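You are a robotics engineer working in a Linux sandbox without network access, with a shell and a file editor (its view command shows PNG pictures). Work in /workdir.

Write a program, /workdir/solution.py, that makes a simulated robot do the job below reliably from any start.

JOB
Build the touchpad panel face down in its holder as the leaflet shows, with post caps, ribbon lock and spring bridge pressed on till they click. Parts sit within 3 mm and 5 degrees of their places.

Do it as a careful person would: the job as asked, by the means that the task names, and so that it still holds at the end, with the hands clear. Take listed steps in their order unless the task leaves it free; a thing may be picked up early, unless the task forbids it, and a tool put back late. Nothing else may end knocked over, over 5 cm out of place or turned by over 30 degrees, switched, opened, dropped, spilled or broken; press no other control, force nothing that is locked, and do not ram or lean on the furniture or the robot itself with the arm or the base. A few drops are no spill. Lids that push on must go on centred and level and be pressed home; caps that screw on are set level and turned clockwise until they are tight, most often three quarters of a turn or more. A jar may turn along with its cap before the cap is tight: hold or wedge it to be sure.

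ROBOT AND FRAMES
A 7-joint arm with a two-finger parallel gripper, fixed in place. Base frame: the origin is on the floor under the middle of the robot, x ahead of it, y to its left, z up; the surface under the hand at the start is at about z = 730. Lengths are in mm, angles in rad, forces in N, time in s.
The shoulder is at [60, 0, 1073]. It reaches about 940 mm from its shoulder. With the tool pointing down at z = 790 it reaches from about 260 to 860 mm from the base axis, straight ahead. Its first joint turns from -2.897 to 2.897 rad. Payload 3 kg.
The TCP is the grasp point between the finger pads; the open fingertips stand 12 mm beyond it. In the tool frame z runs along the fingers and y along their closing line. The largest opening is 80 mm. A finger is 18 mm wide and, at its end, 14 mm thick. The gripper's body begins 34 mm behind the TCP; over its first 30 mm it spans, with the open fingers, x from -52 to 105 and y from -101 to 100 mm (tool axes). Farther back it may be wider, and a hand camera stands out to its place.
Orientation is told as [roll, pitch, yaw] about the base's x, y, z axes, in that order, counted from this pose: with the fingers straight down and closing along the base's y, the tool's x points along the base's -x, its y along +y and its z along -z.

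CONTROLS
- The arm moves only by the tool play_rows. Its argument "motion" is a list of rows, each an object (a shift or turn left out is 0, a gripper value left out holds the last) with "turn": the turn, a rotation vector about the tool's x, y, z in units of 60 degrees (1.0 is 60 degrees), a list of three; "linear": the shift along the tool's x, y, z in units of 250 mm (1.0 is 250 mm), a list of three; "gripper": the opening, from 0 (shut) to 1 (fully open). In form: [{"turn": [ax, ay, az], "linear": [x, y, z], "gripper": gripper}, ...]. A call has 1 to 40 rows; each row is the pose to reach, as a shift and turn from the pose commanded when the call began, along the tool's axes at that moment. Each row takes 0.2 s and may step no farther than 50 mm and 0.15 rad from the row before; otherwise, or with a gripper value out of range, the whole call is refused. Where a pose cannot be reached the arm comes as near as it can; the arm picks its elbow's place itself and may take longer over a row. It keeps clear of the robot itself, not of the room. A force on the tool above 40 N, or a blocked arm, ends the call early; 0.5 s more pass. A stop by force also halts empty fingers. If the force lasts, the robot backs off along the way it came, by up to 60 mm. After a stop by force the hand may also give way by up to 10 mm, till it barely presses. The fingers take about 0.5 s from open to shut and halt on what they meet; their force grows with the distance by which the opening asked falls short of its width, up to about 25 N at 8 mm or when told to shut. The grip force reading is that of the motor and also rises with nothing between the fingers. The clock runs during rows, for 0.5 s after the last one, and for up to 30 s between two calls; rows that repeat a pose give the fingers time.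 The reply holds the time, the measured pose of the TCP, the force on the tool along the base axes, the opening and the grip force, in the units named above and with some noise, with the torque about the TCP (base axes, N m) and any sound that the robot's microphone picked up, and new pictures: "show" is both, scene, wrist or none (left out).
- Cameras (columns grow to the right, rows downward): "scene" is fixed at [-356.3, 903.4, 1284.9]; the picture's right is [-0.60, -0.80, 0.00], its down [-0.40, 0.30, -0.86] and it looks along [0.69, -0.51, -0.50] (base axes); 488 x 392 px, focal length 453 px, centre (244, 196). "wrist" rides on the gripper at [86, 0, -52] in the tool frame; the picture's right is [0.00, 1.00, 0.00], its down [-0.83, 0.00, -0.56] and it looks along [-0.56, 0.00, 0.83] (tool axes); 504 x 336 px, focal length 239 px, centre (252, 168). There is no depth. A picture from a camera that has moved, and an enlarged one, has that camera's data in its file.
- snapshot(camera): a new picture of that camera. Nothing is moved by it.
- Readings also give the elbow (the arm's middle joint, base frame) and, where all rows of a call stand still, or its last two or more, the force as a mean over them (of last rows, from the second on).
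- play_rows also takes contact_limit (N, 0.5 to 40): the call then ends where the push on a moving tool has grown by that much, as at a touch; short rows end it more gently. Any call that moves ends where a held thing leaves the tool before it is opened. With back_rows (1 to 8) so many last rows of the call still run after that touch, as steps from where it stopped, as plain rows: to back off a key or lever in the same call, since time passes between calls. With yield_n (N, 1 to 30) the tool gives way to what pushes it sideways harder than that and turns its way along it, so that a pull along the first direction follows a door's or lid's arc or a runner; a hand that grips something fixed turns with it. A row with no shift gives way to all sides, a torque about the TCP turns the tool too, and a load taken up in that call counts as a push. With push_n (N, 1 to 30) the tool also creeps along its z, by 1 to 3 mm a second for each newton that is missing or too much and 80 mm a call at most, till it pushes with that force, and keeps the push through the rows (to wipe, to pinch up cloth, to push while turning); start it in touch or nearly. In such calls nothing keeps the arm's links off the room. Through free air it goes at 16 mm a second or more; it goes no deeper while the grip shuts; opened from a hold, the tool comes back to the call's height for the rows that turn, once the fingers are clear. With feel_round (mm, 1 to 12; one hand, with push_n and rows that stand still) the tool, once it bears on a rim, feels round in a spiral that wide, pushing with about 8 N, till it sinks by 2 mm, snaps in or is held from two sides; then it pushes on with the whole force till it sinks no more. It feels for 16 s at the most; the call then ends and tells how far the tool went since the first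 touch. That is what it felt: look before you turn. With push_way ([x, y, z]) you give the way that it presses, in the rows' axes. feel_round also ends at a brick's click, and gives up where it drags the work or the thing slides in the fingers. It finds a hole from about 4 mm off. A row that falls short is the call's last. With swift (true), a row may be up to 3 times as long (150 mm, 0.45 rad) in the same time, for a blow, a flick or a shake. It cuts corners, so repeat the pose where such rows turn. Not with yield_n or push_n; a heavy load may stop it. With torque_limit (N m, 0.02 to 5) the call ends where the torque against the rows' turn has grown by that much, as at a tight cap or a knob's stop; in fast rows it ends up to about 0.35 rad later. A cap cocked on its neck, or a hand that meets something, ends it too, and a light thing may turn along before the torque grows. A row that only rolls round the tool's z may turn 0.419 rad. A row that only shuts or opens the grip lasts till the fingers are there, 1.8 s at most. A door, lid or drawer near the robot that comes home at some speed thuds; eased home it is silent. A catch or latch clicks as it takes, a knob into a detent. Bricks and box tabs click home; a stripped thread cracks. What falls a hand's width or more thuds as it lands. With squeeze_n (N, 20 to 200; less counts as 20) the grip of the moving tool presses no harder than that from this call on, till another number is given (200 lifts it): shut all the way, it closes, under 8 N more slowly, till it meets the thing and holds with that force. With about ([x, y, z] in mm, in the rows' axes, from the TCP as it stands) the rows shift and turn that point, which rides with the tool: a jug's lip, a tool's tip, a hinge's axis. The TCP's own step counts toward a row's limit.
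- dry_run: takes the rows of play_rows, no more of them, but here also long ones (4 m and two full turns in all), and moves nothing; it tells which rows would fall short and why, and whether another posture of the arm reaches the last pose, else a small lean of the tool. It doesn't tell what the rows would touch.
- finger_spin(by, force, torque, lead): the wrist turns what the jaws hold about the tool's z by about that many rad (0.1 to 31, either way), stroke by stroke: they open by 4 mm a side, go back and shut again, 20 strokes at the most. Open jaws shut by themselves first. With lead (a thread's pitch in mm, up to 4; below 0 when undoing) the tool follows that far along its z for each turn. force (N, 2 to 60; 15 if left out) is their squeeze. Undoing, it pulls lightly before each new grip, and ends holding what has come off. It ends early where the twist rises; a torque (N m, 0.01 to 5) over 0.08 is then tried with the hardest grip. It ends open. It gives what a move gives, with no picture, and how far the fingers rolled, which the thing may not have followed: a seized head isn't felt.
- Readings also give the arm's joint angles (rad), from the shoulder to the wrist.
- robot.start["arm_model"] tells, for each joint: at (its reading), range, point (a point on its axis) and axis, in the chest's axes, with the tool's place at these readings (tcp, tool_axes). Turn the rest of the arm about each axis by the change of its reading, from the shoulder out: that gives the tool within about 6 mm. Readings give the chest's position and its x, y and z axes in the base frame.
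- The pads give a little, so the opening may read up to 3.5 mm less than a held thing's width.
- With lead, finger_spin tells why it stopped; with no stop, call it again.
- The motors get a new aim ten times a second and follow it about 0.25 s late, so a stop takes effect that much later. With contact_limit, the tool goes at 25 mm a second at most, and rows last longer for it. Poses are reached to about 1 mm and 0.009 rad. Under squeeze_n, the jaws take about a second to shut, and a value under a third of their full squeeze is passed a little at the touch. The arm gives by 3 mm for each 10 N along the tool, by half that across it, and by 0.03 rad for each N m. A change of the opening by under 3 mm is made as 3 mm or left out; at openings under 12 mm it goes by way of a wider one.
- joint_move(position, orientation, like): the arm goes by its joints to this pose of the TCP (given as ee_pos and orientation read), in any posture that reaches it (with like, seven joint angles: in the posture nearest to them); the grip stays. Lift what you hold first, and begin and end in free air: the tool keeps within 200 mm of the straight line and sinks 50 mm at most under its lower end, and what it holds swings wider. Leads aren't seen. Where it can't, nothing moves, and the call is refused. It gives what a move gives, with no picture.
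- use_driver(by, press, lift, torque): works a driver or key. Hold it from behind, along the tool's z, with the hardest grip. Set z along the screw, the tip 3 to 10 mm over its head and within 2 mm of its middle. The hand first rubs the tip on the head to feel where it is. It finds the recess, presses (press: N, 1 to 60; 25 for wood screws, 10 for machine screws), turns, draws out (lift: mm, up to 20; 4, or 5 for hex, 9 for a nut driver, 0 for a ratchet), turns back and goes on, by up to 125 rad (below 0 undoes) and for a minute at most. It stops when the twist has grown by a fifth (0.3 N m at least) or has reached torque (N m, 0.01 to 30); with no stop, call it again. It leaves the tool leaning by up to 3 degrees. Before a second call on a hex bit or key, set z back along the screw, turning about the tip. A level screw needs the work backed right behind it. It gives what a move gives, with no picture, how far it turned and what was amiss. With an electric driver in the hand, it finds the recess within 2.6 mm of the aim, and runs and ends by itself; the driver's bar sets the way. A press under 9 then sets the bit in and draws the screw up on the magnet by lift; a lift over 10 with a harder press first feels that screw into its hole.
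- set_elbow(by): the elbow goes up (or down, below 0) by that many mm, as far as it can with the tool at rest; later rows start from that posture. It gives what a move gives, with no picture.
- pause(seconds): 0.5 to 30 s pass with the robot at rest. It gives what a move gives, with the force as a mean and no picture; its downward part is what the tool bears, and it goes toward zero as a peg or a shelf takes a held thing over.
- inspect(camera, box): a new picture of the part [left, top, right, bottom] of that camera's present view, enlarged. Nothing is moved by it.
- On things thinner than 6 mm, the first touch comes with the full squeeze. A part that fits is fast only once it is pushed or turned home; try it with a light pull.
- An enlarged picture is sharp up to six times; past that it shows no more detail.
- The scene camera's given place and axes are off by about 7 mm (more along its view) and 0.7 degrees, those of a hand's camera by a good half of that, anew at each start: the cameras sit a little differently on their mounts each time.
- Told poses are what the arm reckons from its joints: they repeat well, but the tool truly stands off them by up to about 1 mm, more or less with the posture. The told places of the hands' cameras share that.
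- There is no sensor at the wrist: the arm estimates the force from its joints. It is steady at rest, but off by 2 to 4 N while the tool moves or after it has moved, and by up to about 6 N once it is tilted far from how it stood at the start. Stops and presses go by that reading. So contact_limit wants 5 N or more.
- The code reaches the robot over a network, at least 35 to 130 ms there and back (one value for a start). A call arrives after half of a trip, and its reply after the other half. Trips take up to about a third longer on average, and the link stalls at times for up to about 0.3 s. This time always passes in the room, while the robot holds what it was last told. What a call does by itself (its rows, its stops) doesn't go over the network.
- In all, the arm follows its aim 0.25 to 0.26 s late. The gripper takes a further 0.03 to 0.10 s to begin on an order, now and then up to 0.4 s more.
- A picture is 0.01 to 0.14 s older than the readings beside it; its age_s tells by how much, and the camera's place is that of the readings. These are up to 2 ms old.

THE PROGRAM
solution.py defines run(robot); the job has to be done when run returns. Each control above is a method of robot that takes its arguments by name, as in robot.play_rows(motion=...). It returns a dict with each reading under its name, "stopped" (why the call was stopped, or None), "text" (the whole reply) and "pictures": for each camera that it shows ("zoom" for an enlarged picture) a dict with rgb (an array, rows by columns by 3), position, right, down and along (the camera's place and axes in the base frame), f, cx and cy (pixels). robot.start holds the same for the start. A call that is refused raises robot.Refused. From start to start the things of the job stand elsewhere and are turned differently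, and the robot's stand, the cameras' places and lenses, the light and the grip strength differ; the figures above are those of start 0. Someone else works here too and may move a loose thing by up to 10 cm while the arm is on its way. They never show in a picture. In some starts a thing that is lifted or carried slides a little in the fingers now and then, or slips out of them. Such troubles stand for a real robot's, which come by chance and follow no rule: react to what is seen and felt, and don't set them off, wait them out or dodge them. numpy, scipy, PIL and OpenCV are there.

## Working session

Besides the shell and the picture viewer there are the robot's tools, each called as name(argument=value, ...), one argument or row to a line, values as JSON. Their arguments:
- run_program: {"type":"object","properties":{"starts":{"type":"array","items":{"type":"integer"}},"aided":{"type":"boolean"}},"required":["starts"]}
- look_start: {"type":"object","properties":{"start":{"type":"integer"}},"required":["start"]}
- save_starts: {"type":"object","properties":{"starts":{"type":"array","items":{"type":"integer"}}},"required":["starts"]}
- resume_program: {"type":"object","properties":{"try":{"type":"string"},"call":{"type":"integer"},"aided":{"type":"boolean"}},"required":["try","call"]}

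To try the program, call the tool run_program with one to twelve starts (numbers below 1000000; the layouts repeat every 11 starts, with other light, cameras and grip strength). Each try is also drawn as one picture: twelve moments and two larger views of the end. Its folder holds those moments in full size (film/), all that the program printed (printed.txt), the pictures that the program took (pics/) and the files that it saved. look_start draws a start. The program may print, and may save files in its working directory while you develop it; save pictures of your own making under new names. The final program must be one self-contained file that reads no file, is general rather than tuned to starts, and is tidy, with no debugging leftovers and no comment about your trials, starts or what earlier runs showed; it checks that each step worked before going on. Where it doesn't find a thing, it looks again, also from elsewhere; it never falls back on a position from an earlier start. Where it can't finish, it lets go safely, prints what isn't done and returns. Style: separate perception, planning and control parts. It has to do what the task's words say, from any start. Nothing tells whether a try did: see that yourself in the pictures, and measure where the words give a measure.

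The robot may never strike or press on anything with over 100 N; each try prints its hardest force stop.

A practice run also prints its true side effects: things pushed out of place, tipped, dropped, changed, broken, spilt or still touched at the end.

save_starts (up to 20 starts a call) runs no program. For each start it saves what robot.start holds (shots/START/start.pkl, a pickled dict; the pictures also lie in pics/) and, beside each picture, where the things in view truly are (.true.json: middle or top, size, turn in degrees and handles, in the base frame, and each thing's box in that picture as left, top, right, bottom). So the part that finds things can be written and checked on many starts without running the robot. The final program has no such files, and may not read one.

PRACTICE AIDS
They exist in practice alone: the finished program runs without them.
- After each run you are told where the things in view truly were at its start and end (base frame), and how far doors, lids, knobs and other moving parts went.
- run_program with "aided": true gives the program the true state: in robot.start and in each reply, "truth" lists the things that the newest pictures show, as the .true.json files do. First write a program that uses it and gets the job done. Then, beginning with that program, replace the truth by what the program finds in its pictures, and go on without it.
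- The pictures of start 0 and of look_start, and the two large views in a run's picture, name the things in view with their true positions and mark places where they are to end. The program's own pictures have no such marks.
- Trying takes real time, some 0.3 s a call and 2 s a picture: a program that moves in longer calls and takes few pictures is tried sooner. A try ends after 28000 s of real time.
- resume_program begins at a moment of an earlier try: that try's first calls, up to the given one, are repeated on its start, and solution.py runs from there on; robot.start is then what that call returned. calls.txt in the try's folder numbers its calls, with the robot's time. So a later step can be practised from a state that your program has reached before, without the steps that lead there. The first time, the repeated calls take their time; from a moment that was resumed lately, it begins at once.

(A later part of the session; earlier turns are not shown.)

```bash
cd /workdir; ls; ls src dev; wc -l src/*.py; cat dev/build.sh; cat dev/f.sh
```

```text
__pycache__
dev
pics
runs
shots
solution.py
src
src_021
start0
view
dev:
build.sh
cal016.pkl
cases.pkl
collect1.py
f.sh
f1.py
f2.py
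f3.py
f4.py
f5.py
g1.py
g2.py
g3.py
g4.py
h1.py
h10.py
h11.py
h12.py
h13.py
h2.py
h3.py
h4.py
h5.py
h6.py
h7.py
h8.py
h9.py
k1.py
k10.py
k11.py
k2.py
k3.py
k4.py
k5.py
k6.py
k7.py
k8.py
k9.py
leaf.py
leaflets.pkl
lib0.py
m.py
m1.py
m2.py
m3.py
m4.py
m5.py
m6.py
meas.py
mk_resume.py
mont.py
mount8.pkl
n1.py
n2.py
n3.py
n4.py
n5.py
n6.py
n7.py
n8.py
n9.py
par8.pkl
q1.py
q2.py
q3.py
q4.py
q5.py
q6.py
q7.py
q8.py
s1.py
s2.py
sol.py
sol_015.py
sol_016.py
src_017
truth.pkl
u.py
x_drop.py
x_exp.py
x_exp2.py
x_log.py
x_proto.py
x_resume.py
x_truth.py

src:
a_geometry.py
b_shapes.py
c_parts.py
d_vision.py
e_finder.py
f_planning.py
g_control.py
h_task.py
   100 src/a_geometry.py
   169 src/b_shapes.py
   225 src/c_parts.py
   283 src/d_vision.py
   427 src/e_finder.py
   333 src/f_planning.py
   113 src/g_control.py
   565 src/h_task.py
  2215 total
#!/bin/bash
# usage: build.sh [extra files appended]  -> solution.py ; always refreshes dev/sol.py (no extras)
cd /workdir
cat src/*.py > dev/sol.py
cat src/*.py "$@" > solution.py
python3 -m py_compile solution.py
#!/bin/bash
grep -v -E "^swing|^  pic" | sed -E 's/; the commanded pose[^.]*got//; s/stopped in row [0-9]+: the force on the tool changed by as much as was asked/TOUCH/; s/; the commanded pose is now the measured one//g; s/stopped in row [0-9]+: it sank and bears again, or is held from two sides/SANK/g; s/the tool went since the first touch/went/; s/[()]//g' | cut -c1-${1:-190}
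```

```bash
cd /workdir; cat src/a_geometry.py src/b_shapes.py src/c_parts.py
```

```text
"""Assembles the touchpad panel in its holder, in the order of the leaflet.

Lengths are in mm, angles in rad and forces in N. Poses are 4 x 4 matrices in
the base frame unless their name says otherwise.
"""
import re
from collections import Counter
from dataclasses import dataclass, field, replace
from functools import cached_property, lru_cache
from itertools import islice, product

import cv2
import numpy as np
from scipy.ndimage import map_coordinates
from scipy.optimize import least_squares
from scipy.spatial.transform import Rotation


class Failure(Exception):
    """A step could not be done."""


# ---------------------------------------------------------------------------
# Geometry
# ---------------------------------------------------------------------------

FINGERS_DOWN = np.diag([-1.0, 1.0, -1.0, 1.0])


def pose(position=(0, 0, 0), turn=(0, 0, 0)):
    """The pose with this position and rotation vector."""
    matrix = np.eye(4)
    matrix[:3, :3] = Rotation.from_rotvec(turn).as_matrix()
    matrix[:3, 3] = position
    return matrix


def level_pose(x, y, z, yaw=0.0):
    return pose((x, y, z), (0, 0, yaw))


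def tool_pose(position, yaw, lean=0.0):
    """Fingers down, turned by yaw, their tips leaning toward the yaw's direction."""
    return pose(position, (0, 0, yaw)) @ pose(turn=(0, -lean, 0)) @ FINGERS_DOWN


def inverse(matrix):
    return np.linalg.inv(matrix)


def apply(matrix, points):
    return np.asarray(points, float) @ matrix[:3, :3].T + matrix[:3, 3]


def shifted(matrix, by):
    return pose(by) @ matrix


def turn_of(matrix):
    return Rotation.from_matrix(matrix[:3, :3]).as_rotvec()


def yaw_of(matrix):
    """The turn about the vertical, taken from the y axis."""
    return np.arctan2(-matrix[0, 1], matrix[1, 1])


def tilt_of(matrix):
    return np.arccos(np.clip(matrix[2, 2], -1, 1))


def wrap(angle, low=-np.pi):
    return (angle - low) % (2 * np.pi) + low


def norm(vector, axis=None):
    return np.linalg.norm(vector, axis=axis)


def gap(a, b):
    """The level distance between two poses."""
    return norm(a[:2, 3] - b[:2, 3])


def blend(a, b, share):
    """The pose that lies this share of the straight way from a to b."""
    result = a @ pose(turn=share * turn_of(inverse(a) @ b))
    result[:3, 3] = a[:3, 3] + share * (b[:3, 3] - a[:3, 3])
    return result


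def twist_of(matrix):
    return np.r_[matrix[:3, 3], turn_of(matrix)]


def differ(a, b, sideways, upward, turn):
    """Whether two poses differ by more than this."""
    twist = twist_of(inverse(a) @ b)
    return norm(twist[:2]) > sideways or abs(twist[2]) > upward or norm(twist[3:]) > turn


# ---------------------------------------------------------------------------
# Shapes: the edges and solids of things, with z up from their foot
# ---------------------------------------------------------------------------

UP = np.array([0.0, 0.0, 1.0])


@dataclass
class Outline:
    """A level rectangle, or a circle where only one size is given."""
    x: float
    y: float
    length: float
    width: float = None

    def corners(self, z, inset=0.0):
        if self.width is None:
            angles = np.linspace(0, 2 * np.pi, 32, endpoint=False)
            plan = (self.length / 2 - inset) * np.c_[np.cos(angles), np.sin(angles)]
        else:
            half = np.array([self.length, self.width]) / 2 - inset
            plan = half * [[-1, -1], [1, -1], [1, 1], [-1, 1]]
        return np.c_[plan + [self.x, self.y], np.full(len(plan), z)]

    def border(self, z, step, inset=0.0):
        """Points all round, at most about a step apart."""
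        corners = self.corners(z, inset)
        if self.width is None:
            return corners[::2 if self.length < 40 else 1]
        return np.vstack([np.linspace(a, b, int(norm(b - a) / step) + 1, endpoint=False)
                          for a, b in zip(corners, np.roll(corners, -1, 0))])


@dataclass
class Shape:
    """An edge row holds a point, its tangent, the normals of the two faces that
    meet there and whether it shows also when both of them are in view. A solid
    row holds the lowest and the highest corner and whether it is round."""
    edges: np.ndarray = field(default_factory=lambda: np.zeros((0, 13)))
    solids: np.ndarray = field(default_factory=lambda: np.zeros((0, 7)))

    def __add__(self, other):
        return Shape(np.vstack([self.edges, other.edges]), np.vstack([self.solids, other.solids]))

    def moved(self, x=0.0, y=0.0, z=0.0):
        return Shape(self.edges + np.r_[x, y, z, np.zeros(10)], self.solids + [x, y, z, x, y, z, 0])

    def bulk(self):
        """The solids alone: they hide other edges but show none of their own."""
        return Shape(solids=self.solids)

    @cached_property
    def core(self):
        """The solids less their bevelled tops: what hides the shape's own edges."""
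        solids = self.solids.copy()
        solids[:, 5] = np.maximum(solids[:, 5] - 1.6, solids[:, 2] + 0.5)
        return solids

    @cached_property
    def rims(self):
        """For each solid, points along the rims of its bottom and its top."""
        return [np.vstack([outline.border(z, 20) for z in (low, high)]) for outline, low, high in self.prisms()]

    @cached_property
    def skin(self):
        """Points all over the faces of the solids."""
        points = []
        for outline, low, high in self.prisms():
            half = min(outline.length, outline.width or np.inf) / 2
            step = np.clip(half / 2.1, 3.3, 8)
            points += [outline.border(z, step) for z in np.linspace(low, high, int((high - low) / 12) + 2)]
            points += [outline.border(z, step, inset) for z in (low, high) for inset in np.arange(step, half, step)]
        return np.vstack(points)

    @cached_property
    def deepened(self):
        """The solids drawn out downward, so that a thin one cannot pass between the points of a skin."""
        return Shape(solids=self.solids - [0, 0, 12, 0, 0, 0, 0])

    def prisms(self):
        for low, high, is_round in zip(self.solids[:, :3], self.solids[:, 3:6], self.solids[:, 6]):
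            yield Outline(*(low + high)[:2] / 2, *(high - low)[:1 if is_round else 2]), low[2], high[2]


def distance(points, shape, place, most=60.0):
    """How near the points come to the shape's solids: below 0 inside them, and no more than most."""
    points = apply(inverse(place), points)
    low, high = shape.solids[:, :3], shape.solids[:, 3:6]
    points = points[np.all((points > low.min(0) - most) & (points < high.max(0) + most), axis=1)]
    if not len(points):
        return most
    offsets = np.abs(points[:, None] - (low + high) / 2)
    is_round = shape.solids[:, 6] > 0
    offsets[:, is_round, 0] = norm(offsets[:, is_round, :2], 2)
    offsets[:, is_round, 1] = 0
    excess = offsets - (high - low) / 2
    return np.min(norm(np.maximum(excess, 0), 2) + np.minimum(excess.max(2), 0), initial=most)


def unit(vectors):
    return vectors / np.linalg.norm(vectors, axis=-1, keepdims=True)


def line(start, end, face_a, face_b, marked, step):
    count = int(np.clip(round(norm(end - start) / step), 1, 70))
    shares = (np.arange(count)[:, None] + 1.0) / (count + 1)
    rest = np.r_[unit(end - start), face_a, face_b, marked]
    return np.c_[start + shares * (end - start), np.tile(rest, (count, 1))]


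def loft(outline, profile, marked=(), hollow=False, step=3.0):
    """The edges of a body with a profile of (inset, z) pairs. The rings whose
    numbers are marked show as creases too."""
    rings = [outline.corners(z, inset) for inset, z in profile]
    outward = np.cross(unit(np.roll(rings[0], -1, 0) - rings[0]), UP) * (-1 if hollow else 1)
    faces = [np.tile(-UP, (len(outward), 1))]
    for (inset_a, z_a), (inset_b, z_b) in zip(profile, profile[1:]):
        faces.append(unit(outward * (z_b - z_a) + UP * (inset_b - inset_a) * (-1 if hollow else 1)))
    faces.append(np.tile(UP, (len(outward), 1)))
    rows = []
    for k, ring in enumerate(rings):
        for i, corner in enumerate(ring):
            rows.append(line(corner, ring[(i + 1) % len(ring)], faces[k][i], faces[k + 1][i], k in marked, step))
            if k and not hollow and corner[2] - rings[k - 1][i, 2] > 4:
                rows.append(line(rings[k - 1][i], corner, faces[k][i - 1], faces[k][i], False, min(step, 2)))
    return Shape(edges=np.vstack(rows))


def body(outline, low, high, bevel=0.0, foot_bevel=0.0, crease=False, step=3.0):
    profile = [(0, low + foot_bevel), (0, high - bevel)]
    if foot_bevel:
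        profile.insert(0, (foot_bevel, low))
    if bevel:
        profile.append((bevel, high))
    shape = loft(outline, profile, [len(profile) - 1] if crease else [], step=step)
    shape.solids = np.r_[outline.corners(low).min(0), outline.corners(high).max(0), outline.width is None][None]
    return shape


def hole(outline, low, high, step=3.0):
    return loft(outline, [(0, low), (0, high)], hollow=True, step=step)


def mark(outline, z, step=3.0, face=UP):
    """A change of colour on a level face."""
    ring = outline.corners(z)
    return Shape(edges=np.vstack([line(a, b, face, face, True, step) for a, b in zip(ring, np.roll(ring, -1, 0))]))


def groove(outline, z):
    """A line round an upright wall."""
    ring = outline.corners(z)
    ends = [(a, b, unit(np.cross(b - a, UP))) for a, b in zip(ring, np.roll(ring, -1, 0))]
    return Shape(edges=np.vstack([line(a, b, outward, outward, True, 3.0) for a, b, outward in ends]))


def thinned(shape, keep_every):
    return Shape(shape.edges[::keep_every], shape.solids)


def together(shapes):
    return sum(shapes, Shape())


def blocks(*prisms):
    """Solids without edges, each given by its outline's numbers, its bottom and its top."""
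    return together(body(Outline(*outline), low, high).bulk() for outline, low, high in prisms)


# ---------------------------------------------------------------------------
# The kit: what its parts look like, where they are gripped and where they go
# ---------------------------------------------------------------------------

HOLDER_HEIGHT = 6.0
POSTS = [(x, y) for x in (-121, 49) for y in (-43, 43)]

WINDOWS = together(hole(Outline(*window), 0.6, 3.6) for window in ((-96, 0, 21.3, 61.3), (-20, 0, 97.3, 61.3), (99, 0, 36.3, 66.3)))
RIM = blocks(((0, -56.75, 270, 2.5), 0, 12.6), ((0, 56.75, 270, 2.5), 0, 12.6),
             ((-133.75, 0, 2.5, 116), 0, 12.6), ((133.75, 0, 2.5, 116), 0, 12.6))
COMPONENTS = blocks(((-58.5, 12, 21, 9), 1.2, 17.5), ((-59.5, -11, 16), 1.2, 7), ((-25, 40, 43, 15), 1.2, 14),
                    ((32.5, 0.5, 14, 23), 1.2, 4.5), ((-6.5, -42, 36, 7), 1.2, 8.7))


def post(x, y, low, high):
    outline = Outline(x, y, 5)
    return thinned(loft(outline, [(0, low), (0, high - 2.5), (1, high)]), 2) + body(outline, low, high).bulk()


def panel(top):
    """A thin sheet with a hole for each post."""
    outline = Outline(0, 0, 186, 104)
    return (body(outline, 0, top).bulk() + mark(outline, top)
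            + together(thinned(mark(Outline(x, y, 6), top), 3) for x in (-85, 85) for y in (-43, 43)))


FRAME = (WINDOWS + RIM + mark(Outline(0, 0, 270.5, 116.5), 12.6, step=4)
         + together(post(x, y, 5, 34) for x, y in POSTS)
         + together(post(99, y, 14, 24.5) + body(Outline(99, y, 10), 3, 14).bulk() for y in (-46, 46)))

# The holder's base and border, and the frame's floor round the button's window.
HOLDER = blocks(((0, 0, 302, 150), -HOLDER_HEIGHT, 0), ((0, -61.5, 284, 7), 0, 6), ((0, 61.5, 284, 7), 0, 6),
                ((-138.5, 0, 7, 130), 0, 6), ((138.5, 0, 7, 130), 0, 6), ((-27, 0, 216, 116), 0, 3.6),
                ((126, 0, 18, 116), 0, 3.6), ((99, -45.5, 36, 25), 0, 3.6), ((99, 45.5, 36, 25), 0, 3.6))

# The leaflet's sheet, in axes at the middle of its foot, and the room that it takes with its stand.
LEAFLET_WIDTH, LEAFLET_LENGTH, LEAFLET_LEAN = 420.0, 297.0, np.radians(30)
SHEET_PLACE = pose((0, 0, 4), (np.pi / 2 - LEAFLET_LEAN, 0, 0))
SHEET = body(Outline(0, LEAFLET_LENGTH / 2, LEAFLET_WIDTH, LEAFLET_LENGTH), -4, 0, step=6)
STAND = blocks(((0, 95, LEAFLET_WIDTH, 190), 0, 2),
               *(((0, (y + 190) / 2, 350, 190 - y), 0, 1.6 * y) for y in range(10, 150, 20)))

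# Colours, as ranges of warmth, greenness and lightness against the table top.
BARE = ((-0.12, 0.10), (-0.07, 0.07), (-0.8, 0.35))
WHITE = ((0.15, 0.55), (-0.12, 0.06), (0.12, 9))
METAL = ((0.15, 0.55), (-0.12, 0.06), (-0.4, 9))
GREY = ((0.08, 0.55), (-0.12, 0.05), (-0.9, 0.40))
BLACK = ((0.10, 0.65), (-0.15, 0.12), (-9, -0.05))
AMBER = ((0.28, 9), (-0.10, 0.5), (-0.6, 9))
ORANGE = ((0.60, 9), (-0.10, 0.7), (-9, 9))
OCHRE = ((0.50, 1.3), (0.00, 0.25), (-0.6, 9))
RED = ((0.45, 9), (-9, -0.16), (-1.2, 0.5))
BLUE = ((-9, -0.08), (-0.3, -0.03), (-1.0, 0.6))
GREEN = ((-0.4, 0.6), (0.10, 9), (-9, 0.2))


@dataclass
class Grip:
    """The block that a part is held by. The fingers close over its width, at this turn from the
    part's x axis and at x on it, with their tips at this height. Floor is the height of what is under them."""
    width: float
    length: float
    tips: float
    turn: float = 0.0
    x: float = 0.0
    floor: float = 0.0


@dataclass(eq=False)
class Kind:
    """A kind of part.

    turns: in how many ways it fits its seat, 0 for a round one.
    entry: the height over its seat at which it first meets its guides.
    tell: a patch (outline, height, colour) that only one of its two ends has.
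    hides: a part that no longer shows once this one is in its place.
    falls: the turns about its y axis in which it may come to lie, besides upright.
    fallen_grip: how it is gripped then, if not over its whole length.
    vivid: its colour without glare, where the usual one is too wide to pick it out among other things.
    lie, upright: for a kind that stands for a fallen part, its pose on a level and its true kind.
    """
    name: str
    shape: Shape
    colour: tuple
    turns: int
    grip: Grip
    entry: float
    clicks: bool = False
    tell: tuple = None
    hides: "Kind" = None
    falls: tuple = ()
    fallen_grip: Grip = None
    vivid: tuple = None
    lie: np.ndarray = field(default_factory=pose)
    upright: "Kind" = None

    @cached_property
    def corners(self):
        return apply(self.lie, np.vstack(self.shape.rims))

    @property
    def height(self):
        return self.corners[:, 2].max()

    @property
    def size(self):
        return 2 * np.abs(self.corners[:, :2]).max(0)

    @property
    def span(self):
        return np.sqrt(self.size.prod())

    @cached_property
    def lies(self):
        """This kind upright and fallen. A fallen part is gripped along the axis that it has turned about."""
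        kinds = [self]
        for turn in self.falls:
            corners = apply(pose(turn=(0, turn, 0)), self.corners)
            length, width, height = np.ptp(corners, axis=0)
            kinds.append(replace(self, lie=pose(-corners.min(0) - (length / 2, width / 2, 0), (0, turn, 0)),
                                 upright=self, falls=(), turns=1 if turn < np.pi else self.turns,
                                 grip=self.fallen_grip or Grip(width, length, max(height / 2 - 6, 2.5), np.pi / 2)))
        return kinds


ON_SIDE, UPSIDE_DOWN = np.pi / 2, np.pi

TOUCHPAD = Kind(
    "touchpad",
    body(Outline(0, 0, 106, 70), 3, 5) + body(Outline(0, 0, 96, 60), 0, 3).bulk()
    + body(Outline(46, 0, 4, 22), 5, 17).bulk() + thinned(body(Outline(46, 0, 7, 26), 17, 31, bevel=1.0), 2)
    + together(thinned(mark(Outline(x, y, 9), 5), 5) for x in (-40, -20, 0, 20) for y in (-20, 0, 20)),
    WHITE, turns=1, grip=Grip(7, 26, 16, x=46, floor=5), entry=3, tell=(Outline(46, 0, 4, 20), 25, GREEN))
LENS = Kind(
    "display lens",
    body(Outline(0, 0, 25.5, 65.3), 3.5, 13.7, crease=True, step=2) + body(Outline(0, 0, 20, 60), 0, 3.5).bulk()
    + mark(Outline(0, 0, 20, 60), 0, 2, -UP),
    AMBER, turns=2, grip=Grip(26, 66, 6.5), entry=3, falls=(ON_SIDE, UPSIDE_DOWN), vivid=ORANGE)
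PLATE = Kind(
    "backing plate",
    panel(1.2) + mark(Outline(-60, 0, 30, 70), 1.2) + mark(Outline(62, 0, 12, 30), 1.2)
    + body(Outline(0, 0, 47, 27), 1.2, 13).bulk(),
    METAL, turns=1, grip=Grip(28, 48, 4, turn=np.pi / 2, floor=2), entry=27, tell=(Outline(-60, 0, 22, 56), 1, BARE),
    hides=TOUCHPAD)
SPACER = Kind(
    "grey spacer",
    body(Outline(0, 0, 12), 0, 16, bevel=0.5, foot_bevel=0.5, crease=True)
    + mark(Outline(0, 0, 7), 16) + mark(Outline(0, 0, 7), 0, face=-UP),
    GREY, turns=0, grip=Grip(12, 12, 7), entry=25, falls=(ON_SIDE,))
BOARD = Kind(
    "circuit board",
    panel(1.2) + body(Outline(62, 0, 15.2, 32.8), 1.2, 5.2, crease=True) + COMPONENTS
    + body(Outline(0, 0, 31.4, 27), 1.2, 24) + body(Outline(0, 0, 18, 31), 1.2, 24.4).bulk(),
    OCHRE, turns=1, grip=Grip(32, 31, 10, floor=2), entry=9, tell=(Outline(62, 0, 12, 29), 5.5, WHITE))
CAP = Kind(
    "post cap",
    body(Outline(0, 0, 14), 0, 12, bevel=1.5, foot_bevel=0.3, crease=True)
    + groove(Outline(0, 0, 14), 8.5) + mark(Outline(0, 0, 5.5), 0, face=-UP),
    RED, turns=0, grip=Grip(14, 14, 2.5), entry=6.4, clicks=True, falls=(ON_SIDE, UPSIDE_DOWN))
LOCK = Kind(
    "ribbon lock",
    body(Outline(0, 0, 19.6, 37.4), 0, 13.6, crease=True, step=1.5) + mark(Outline(0, 0, 15.6, 33.4), 0, 1.5, -UP),
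    BLUE, turns=2, grip=Grip(20, 38, 5), entry=4, clicks=True, falls=(ON_SIDE, UPSIDE_DOWN))
BUTTON = Kind(
    "door button",
    body(Outline(0, 0, 41.8, 71.8), 3, 5, step=2) + body(Outline(0, 0, 35, 65), 0, 3).bulk()
    + body(Outline(0, 0, 27.9, 41.6), 5, 13.7) + thinned(body(Outline(0, 0, 8), 13.7, 24.5, bevel=1.5), 2),
    WHITE, turns=2, grip=Grip(28, 42, 8, floor=5), entry=3, falls=(np.radians(138),))
SPRING = Kind(
    "button spring",
    body(Outline(0, 0, 12.6), 0, 16, crease=True)
    + mark(Outline(0, 0, 10.2), 16) + mark(Outline(0, 0, 10.2), 0, face=-UP),
    GREY, turns=0, grip=Grip(13, 13, 4), entry=10, falls=(ON_SIDE,))
BRIDGE = Kind(
    "spring bridge",
    body(Outline(0, 0, 21.6, 103.8), 16, 20, bevel=0.5) + body(Outline(0, 0, 21.6, 38.8), 20, 26, bevel=0.5)
    + together(body(Outline(0, y, 21.3, 12), 0, 16) for y in (-46, 46)),
    BLACK, turns=2, grip=Grip(22, 104, 13), entry=9, clicks=True,
    falls=(ON_SIDE,), fallen_grip=Grip(39, 81, 6, turn=np.pi / 2, x=18.3))

FROM_AFAR = {SPRING: SPACER}

# The leaflet's steps: each part with its seat in the frame's axes.
STEPS = ([(TOUCHPAD, (-20, 0, 0.7)), (LENS, (-96, 0, 0)), (PLATE, (-36, 0, 7))]
         + [(SPACER, (x, y, 9)) for x, y in POSTS]
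         + [(BOARD, (-36, 0, 25))]
         + [(CAP, (x, y, 27.6)) for x, y in POSTS]
         + [(LOCK, (26, 0, 27)), (BUTTON, (99, 0, 0)), (SPRING, (99, 0, 15)), (BRIDGE, (99, 0, 16))])


@lru_cache
def fingers(opening):
    """The two fingers in the tool's frame."""
    shape = Shape()
    for side in (-1, 1):
        shape += body(Outline(0, side * (opening / 2 + 7), 18, 14), -5.2, 11).bulk()
        for back in range(0, 30, 5):
            middle = side * (opening / 2 + 12.8 + 0.7 * back)
            shape += body(Outline(0, middle, 19, 11), -10.2 - back, -5.2 - back).bulk()
    return shape


@lru_cache
def sweep(opening):
    """Points on the face that the fingertips cover as they shut."""
    along, across = np.linspace(-9, 9, 9), np.linspace(-1, 1, opening // 2 + 15) * (opening / 2 + 14)
    return np.array(list(product(along, across, [11])))


def hand_body(mount):
    """The gripper's body with the camera, and the wrist, in the tool's frame."""
    x, y, z = mount[:3, 3]
    return blocks(((0, 0, 46, 206), -105, -33), ((-41, 0, 24, 36), -90, -44), ((50, 0, 56, 20), -95, -60),
                  ((x, y, 42, 34), z - 30, z + 12), ((0, 0, 106), -250, -105), ((0, -62, 70, 70), -148, -105))


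def finger_marks(opening):
    """The outlines of the finger pads that the wrist camera sees."""
    rows = []
    for side in (-1, 1):
        for start, end in (((9, 9.2, -4.5), (9, 9.2, 9)), ((9, 1.5, 10.2), (9, 12, 10.2)), ((-8.5, 1.5, -5), (-8.5, 6, -5))):
            start, end = ((np.array(point) + [0, opening / 2, 0]) * [1, side, 1] for point in (start, end))
            rows.append(line(start, end, -UP, -UP, True, 1.0))
    return Shape(edges=np.vstack(rows))
```

```bash
cd /workdir; cat src/d_vision.py
```

```text
# ---------------------------------------------------------------------------
# Perception: pictures, and fitting a shape's edges to them
# ---------------------------------------------------------------------------

def told_camera(raw):
    camera = pose(raw["position"])
    camera[:3, :3] = Rotation.from_matrix(np.c_[raw["right"], raw["down"], raw["along"]]).as_matrix()
    return camera


class Picture:
    """A picture from the wrist. The mount is the camera's pose in the tool's frame."""

    def __init__(self, raw, mount, tool, opening):
        self.rgb = np.asarray(raw["rgb"])
        self.focal = raw["f"]
        self.centre = np.array([raw["cx"], raw["cy"]], float)
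        self.tool, self.opening = tool, opening
        self.camera = tool @ mount
        self.smooth = cv2.GaussianBlur(self.rgb.astype(np.float32), (0, 0), 0.8)

    def reduced(self, factor):
        """The picture with fewer pixels, where the factor is under 1."""
        factor = min(factor, 1)
        rgb = cv2.resize(self.rgb, None, fx=factor, fy=factor, interpolation=cv2.INTER_AREA)
        raw = {"rgb": rgb, "f": factor * self.focal, "cx": factor * self.centre[0], "cy": factor * self.centre[1]}
        return Picture(raw, inverse(self.tool) @ self.camera, self.tool, self.opening)

    def scale(self, point):
        """Pixels to the mm at this point."""
        return self.focal / self.depth(point)

    @property
    def eye(self):
        return self.camera[:3, 3]

    @property
    def hand(self):
        return fingers(self.opening), self.tool

    def depth(self, points):
        return (points - self.eye) @ self.camera[:3, 2]

    def project(self, points):
        local = (np.asarray(points, float) - self.eye) @ self.camera[:3, :3]
        return self.centre + self.focal * local[..., :2] / np.maximum(local[..., 2:], 1e-3)

    def on_level(self, pixels, z):
        """The points at height z that these pixels show."""
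        plan = (np.asarray(pixels, float) - self.centre) / self.focal
        rays = plan @ self.camera[:3, :2].T + self.camera[:3, 2]
        return self.eye + rays * (z - self.eye[2]) / rays[..., 2:]

    def holds(self, pixels, margin=0.0):
        return np.all((pixels > margin) & (pixels < np.array(self.rgb.shape[1::-1]) - margin), axis=-1)

    def flow(self, points, ways):
        """Pixels moved by each point for a unit step along its way."""
        return (self.project(points + 0.01 * ways) - self.project(points)) / 0.01

    @cached_property
    def tones(self):
        """Warmth, greenness and lightness. Differences in them do not depend on the light."""
        red, green, blue = np.moveaxis(np.log(self.smooth + 10), 2, 0)
        return np.dstack([red - blue, green - (red + blue) / 2, (red + green + blue) / 3])

    @cached_property
    def slopes(self):
        """The products xx, xy and yy of the colour's slopes, relative to the brightness."""
        level = cv2.blur(self.smooth.mean(2), (5, 5))[..., None] + 25
        across = cv2.Sobel(self.smooth, -1, 1, 0, scale=0.125) / level
        along = cv2.Sobel(self.smooth, -1, 0, 1, scale=0.125) / level
        return np.dstack([(across * across).sum(2), (across * along).sum(2), (along * along).sum(2)])


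def sample(image, pixels):
    """The image's values at a two-dimensional array of pixels."""
    return cv2.remap(image, (pixels - 0.5).astype(np.float32), None, cv2.INTER_LINEAR,
                     borderMode=cv2.BORDER_REPLICATE)


def hidden(eye, points, solids, margin):
    """Which points the solids, grown by the margin, hide from the eye."""
    low, high = solids[:, None, :3] - margin, solids[:, None, 3:6] + margin
    rays = points - eye + 1e-9
    near, far = np.sort([(low - eye) / rays, (high - eye) / rays], axis=0)
    offset = eye[:2] - (low + high)[..., :2] / 2
    radius = (high - low)[..., 0] / 2
    square = (rays[:, :2] ** 2).sum(1)
    middle = -(offset * rays[:, :2]).sum(2) / square
    spread = np.sqrt(np.maximum(middle ** 2 - ((offset ** 2).sum(2) - radius ** 2) / square, 0))
    is_round = solids[:, 6:] > 0
    enter = np.maximum(near.max(2), np.where(is_round, middle - spread, 0))
    leave = np.minimum(far.min(2), np.where(is_round, middle + spread, 1))
    return ((enter < leave) & (enter < 1)).any(0)


def unobstructed(picture, points, blockers, margin=0.7):
    """Which points are in the picture and not hidden by the (shape, pose) pairs."""
    clear = picture.holds(picture.project(points), 3) & (picture.depth(points) > 20)
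    for shape, place in blockers:
        back = inverse(place)
        clear[clear] = ~hidden(apply(back, picture.eye), apply(back, points[clear]), shape.solids, margin)
    return clear


def visible_edges(picture, shape, place, blockers, most=360):
    """Points and tangents, in the shape's frame, of the edges that should show."""
    edges = shape.edges
    eye = apply(inverse(place), picture.eye)
    front_a, front_b = (((eye - edges[:, :3]) * edges[:, k:k + 3]).sum(1) > 0 for k in (6, 9))
    edges = edges[(front_a ^ front_b) | (front_a & (edges[:, 12] > 0))]
    edges = edges[unobstructed(picture, apply(place, edges[:, :3]), blockers)]
    edges = edges[~hidden(eye, edges[:, :3], shape.core, -0.2)]
    edges = edges[::len(edges) // most + 1]
    return edges[:, :3], edges[:, 3:6]


def edge_frames(picture, place, points, tangents):
    """The edge points in the base frame, their pixels and their normals in the picture."""
    points = apply(place, points)
    along = unit(picture.flow(points, tangents @ place[:3, :3].T) + 1e-9)
    return points, picture.project(points), along[:, ::-1] * [1, -1]


def twist_flow(picture, points, pivot):
    """Pixels moved by each point for a unit shift along, and turn about, the pivot's axes."""
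    axes = pivot[:3, :3].T
    ways = [np.broadcast_to(axis, points.shape) for axis in axes]
    ways += [np.cross(axis, points - pivot[:3, 3]) for axis in axes]
    return np.stack([picture.flow(points, way) for way in ways], axis=2)


def edge_evidence(picture, pixels, normals):
    """From 0 to 1: how clearly an edge with each normal passes through each pixel."""
    xx, xy, yy = np.moveaxis(sample(picture.slopes, pixels), -1, 0)
    across = xx * normals[:, 0] ** 2 + 2 * xy * normals[:, 0] * normals[:, 1] + yy * normals[:, 1] ** 2
    strength = np.maximum(np.sqrt(np.abs(across)) - np.sqrt(np.abs(xx + yy - across)), 0)
    return strength / (strength + 0.06)


def best_twist(picture, pixels, normals, flow, spread):
    """Tries a grid of twists along the three loosest ways."""
    reach = np.sqrt((flow ** 2).sum(1).mean(0)) * spread * 2
    ways = [k for k in np.argsort(-reach)[:3] if reach[k] > 1.5]
    if not ways:
        return np.zeros(6)
    ticks = [np.linspace(-2, 2, 2 * int(min(np.ceil(reach[k] / 1.3), 9)) + 1) for k in ways]
    grid = np.stack(np.meshgrid(*ticks), axis=-1).reshape(-1, len(ways))
    twists = np.zeros((len(grid), 6))
    twists[:, ways] = grid * spread[ways]
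    some = slice(None, None, len(pixels) // 120 + 1)
    moved = pixels[some] + np.einsum("nij,kj->kni", flow[some], twists)
    scores = edge_evidence(picture, moved, normals[some]).mean(1) - 0.004 * (grid ** 2).sum(1)
    return twists[np.argmax(scores)]


def edge_offsets(picture, pixels, normals, radius):
    """How far along each normal the nearest clear edge lies, and whether there is one."""
    ticks = np.arange(-radius - 1, radius + 1.1, 0.5)
    across = pixels[:, None] + normals[:, None] * ticks[:, None]
    along = (normals[:, ::-1] * [1, -1])[:, None]
    profile = sum(sample(picture.smooth, across + k * along) for k in (-1, 0, 1)) / 3
    slope = norm(profile[:, 2:] - profile[:, :-2], axis=2)
    before, here, after, ticks = slope[:, :-2], slope[:, 1:-1], slope[:, 2:], ticks[2:-2]
    merit = here * ((here >= before) & (here > after)) * np.exp(-0.5 * (ticks / radius) ** 2)
    pick = np.arange(len(pixels)), merit.argmax(1)
    bend = np.minimum(before[pick] - 2 * here[pick] + after[pick], -1e-6)
    offsets = ticks[pick[1]] + np.clip(0.25 * (before[pick] - after[pick]) / bend, -0.5, 0.5)
    return offsets, merit[pick] > 0.03 * (profile.mean((1, 2)) + 40)


@dataclass
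class Sighting:
    """A fitted pose. Support is the share of the expected edges that were found there."""
    pose: np.ndarray
    support: float = 0.0
    count: int = 0
    information: np.ndarray = None


def fit(picture, shape, guess, spread, blockers=(), pivot=None):
    """Moves the shape from the guess onto the picture's edges. The spread tells how far
    off the guess may be, along and about the axes of the pivot (default: its own)."""
    pivot = guess if pivot is None else pivot
    spread = np.asarray(spread, float)
    held = inverse(pivot) @ guess
    twist = np.zeros(6)
    for stage, radius in enumerate((None, 4, 3, 2, 2, 1.5)):
        moved = pivot @ pose(twist[:3], twist[3:])
        if stage in (0, 1, 4):
            edges = visible_edges(picture, shape, moved @ held, blockers)
            if len(edges[0]) < 12:
                return Sighting(guess)
        points, pixels, normals = edge_frames(picture, moved @ held, *edges)
        flow = twist_flow(picture, points, moved)
        if radius is None:
            twist = best_twist(picture, pixels, normals, flow, spread)
            continue
        offsets, found = edge_offsets(picture, pixels, normals, radius)
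        rows = np.einsum("ni,nij->nj", normals, flow)
        noise = np.hypot(0.25, 0.1 * picture.scale(points))
        step = np.zeros(6)
        for _ in range(4):
            misses = offsets - rows @ step
            weights = found / (1 + (misses / np.maximum(radius / 4, noise)) ** 2) ** 2
            weights = weights / noise ** 2 * min(1, 30 / len(rows))
            information = rows.T @ (rows * weights[:, None])
            step = np.linalg.solve(information + np.diag(spread ** -2),
                                   rows.T @ (weights * offsets) - twist / spread ** 2)
        twist = twist + step
    support = np.mean(found & (np.abs(offsets - rows @ step) < 0.6 + 1.5 * noise))
    return Sighting(pivot @ pose(twist[:3], twist[3:]) @ held, support, len(rows), information)


LOOSE = np.array([3, 3, 3, 0.01, 0.01, 0.015])
ON_LEVEL = np.array([2, 2, 0.2, 0.002, 0.002, 0.03])


def whitener(sighting, shift_error, turn_error):
    """Scales a twist from the sighting by how unlikely it is, given some error of the arm."""
    error = np.diag([shift_error ** 2] * 3 + [turn_error ** 2] * 3)
    weight = sighting.information @ inverse(np.eye(6) + error @ sighting.information)
    return np.linalg.cholesky((weight + weight.T) / 2 + 1e-6 * np.eye(6)).T


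def fit_together(pictures, shape, guess, spread, blockers=(), pivot=None):
    """The pose that agrees best with all the pictures, with the support in all of them."""
    pivot = guess if pivot is None else pivot
    sightings = [fit(picture, shape, guess, spread, [*blockers, picture.hand], pivot) for picture in pictures]
    information, evidence = np.diag(np.asarray(spread, float) ** -2), np.zeros(6)
    for seen in sightings:
        if seen.support > 0.4:
            scale = whitener(seen, 0.3, 0.001)
            information = information + scale.T @ scale
            evidence += scale.T @ scale @ twist_of(inverse(pivot) @ seen.pose @ inverse(guess) @ pivot)
    twist = np.linalg.solve(information, evidence)
    count = sum(seen.count for seen in sightings)
    support = sum(seen.support * seen.count for seen in sightings) / max(count, 1)
    return Sighting(pivot @ pose(twist[:3], twist[3:]) @ inverse(pivot) @ guess, support, count)


def fit_from_afar(picture, shape, guess, spread, blockers=(), pivot=None):
    """As fit, but from coarse to fine: for a guess that may be many pixels off."""
    held = np.eye(4) if pivot is None else inverse(guess) @ pivot
    for factor, share in ((0.25, 1.0), (0.5, 0.6), (1.0, 0.3)):
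        seen = fit(picture.reduced(factor), shape, guess, share * np.asarray(spread), blockers, guess @ held)
        guess = seen.pose
    return seen


def calibrate(frame_views, finger_views, told_mount, frame):
    """The camera's true mount and the frame's pose, from pictures of the frame and of the fingers,
    and whether all the pictures agree with them."""
    def unpack(values):
        return told_mount @ pose(values[:3], values[3:6]), level_pose(*values[6:])

    def misses(values):
        mount, frame = unpack(values)
        return np.concatenate([values[:6] / LOOSE] + [
            scale @ twist_of(inverse(tool @ mount @ in_camera) @ (frame if of_frame else tool))
            for tool, in_camera, of_frame, scale in terms])

    unknowns = np.r_[np.zeros(6), frame[:3, 3], yaw_of(frame)]
    for turn in range(5):
        mount, frame = unpack(unknowns)
        terms = []
        for picture in frame_views + finger_views:
            picture.camera = picture.tool @ mount
        for picture in frame_views:
            seen = (fit_from_afar(picture, FRAME, frame, 3 * LOOSE, [picture.hand]) if turn < 2 else
                    fit(picture, FRAME, frame, LOOSE, [picture.hand]))
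            if seen.support > 0.55:
                terms.append((picture.tool, inverse(picture.camera) @ seen.pose, True, whitener(seen, 0.3, 0.001)))
        for picture in finger_views if turn else ():
            seen = fit(picture, finger_marks(picture.opening), picture.tool, (1, 1, 5 / turn, 0.007, 0.007, 0.01))
            if seen.support > 0.6:
                terms.append((picture.tool, inverse(picture.camera) @ seen.pose, False, whitener(seen, 0.2, 0.003)))
        unknowns = least_squares(misses, unknowns, loss="soft_l1", x_scale="jac").x
    mount, frame = unpack(unknowns)
    dbg('calibrated', len(terms), np.abs(misses(unknowns)[6:]).max().round(1))  #DBG
    return mount, frame, len(terms) >= 5 and np.abs(misses(unknowns)[6:]).max() < 8
```

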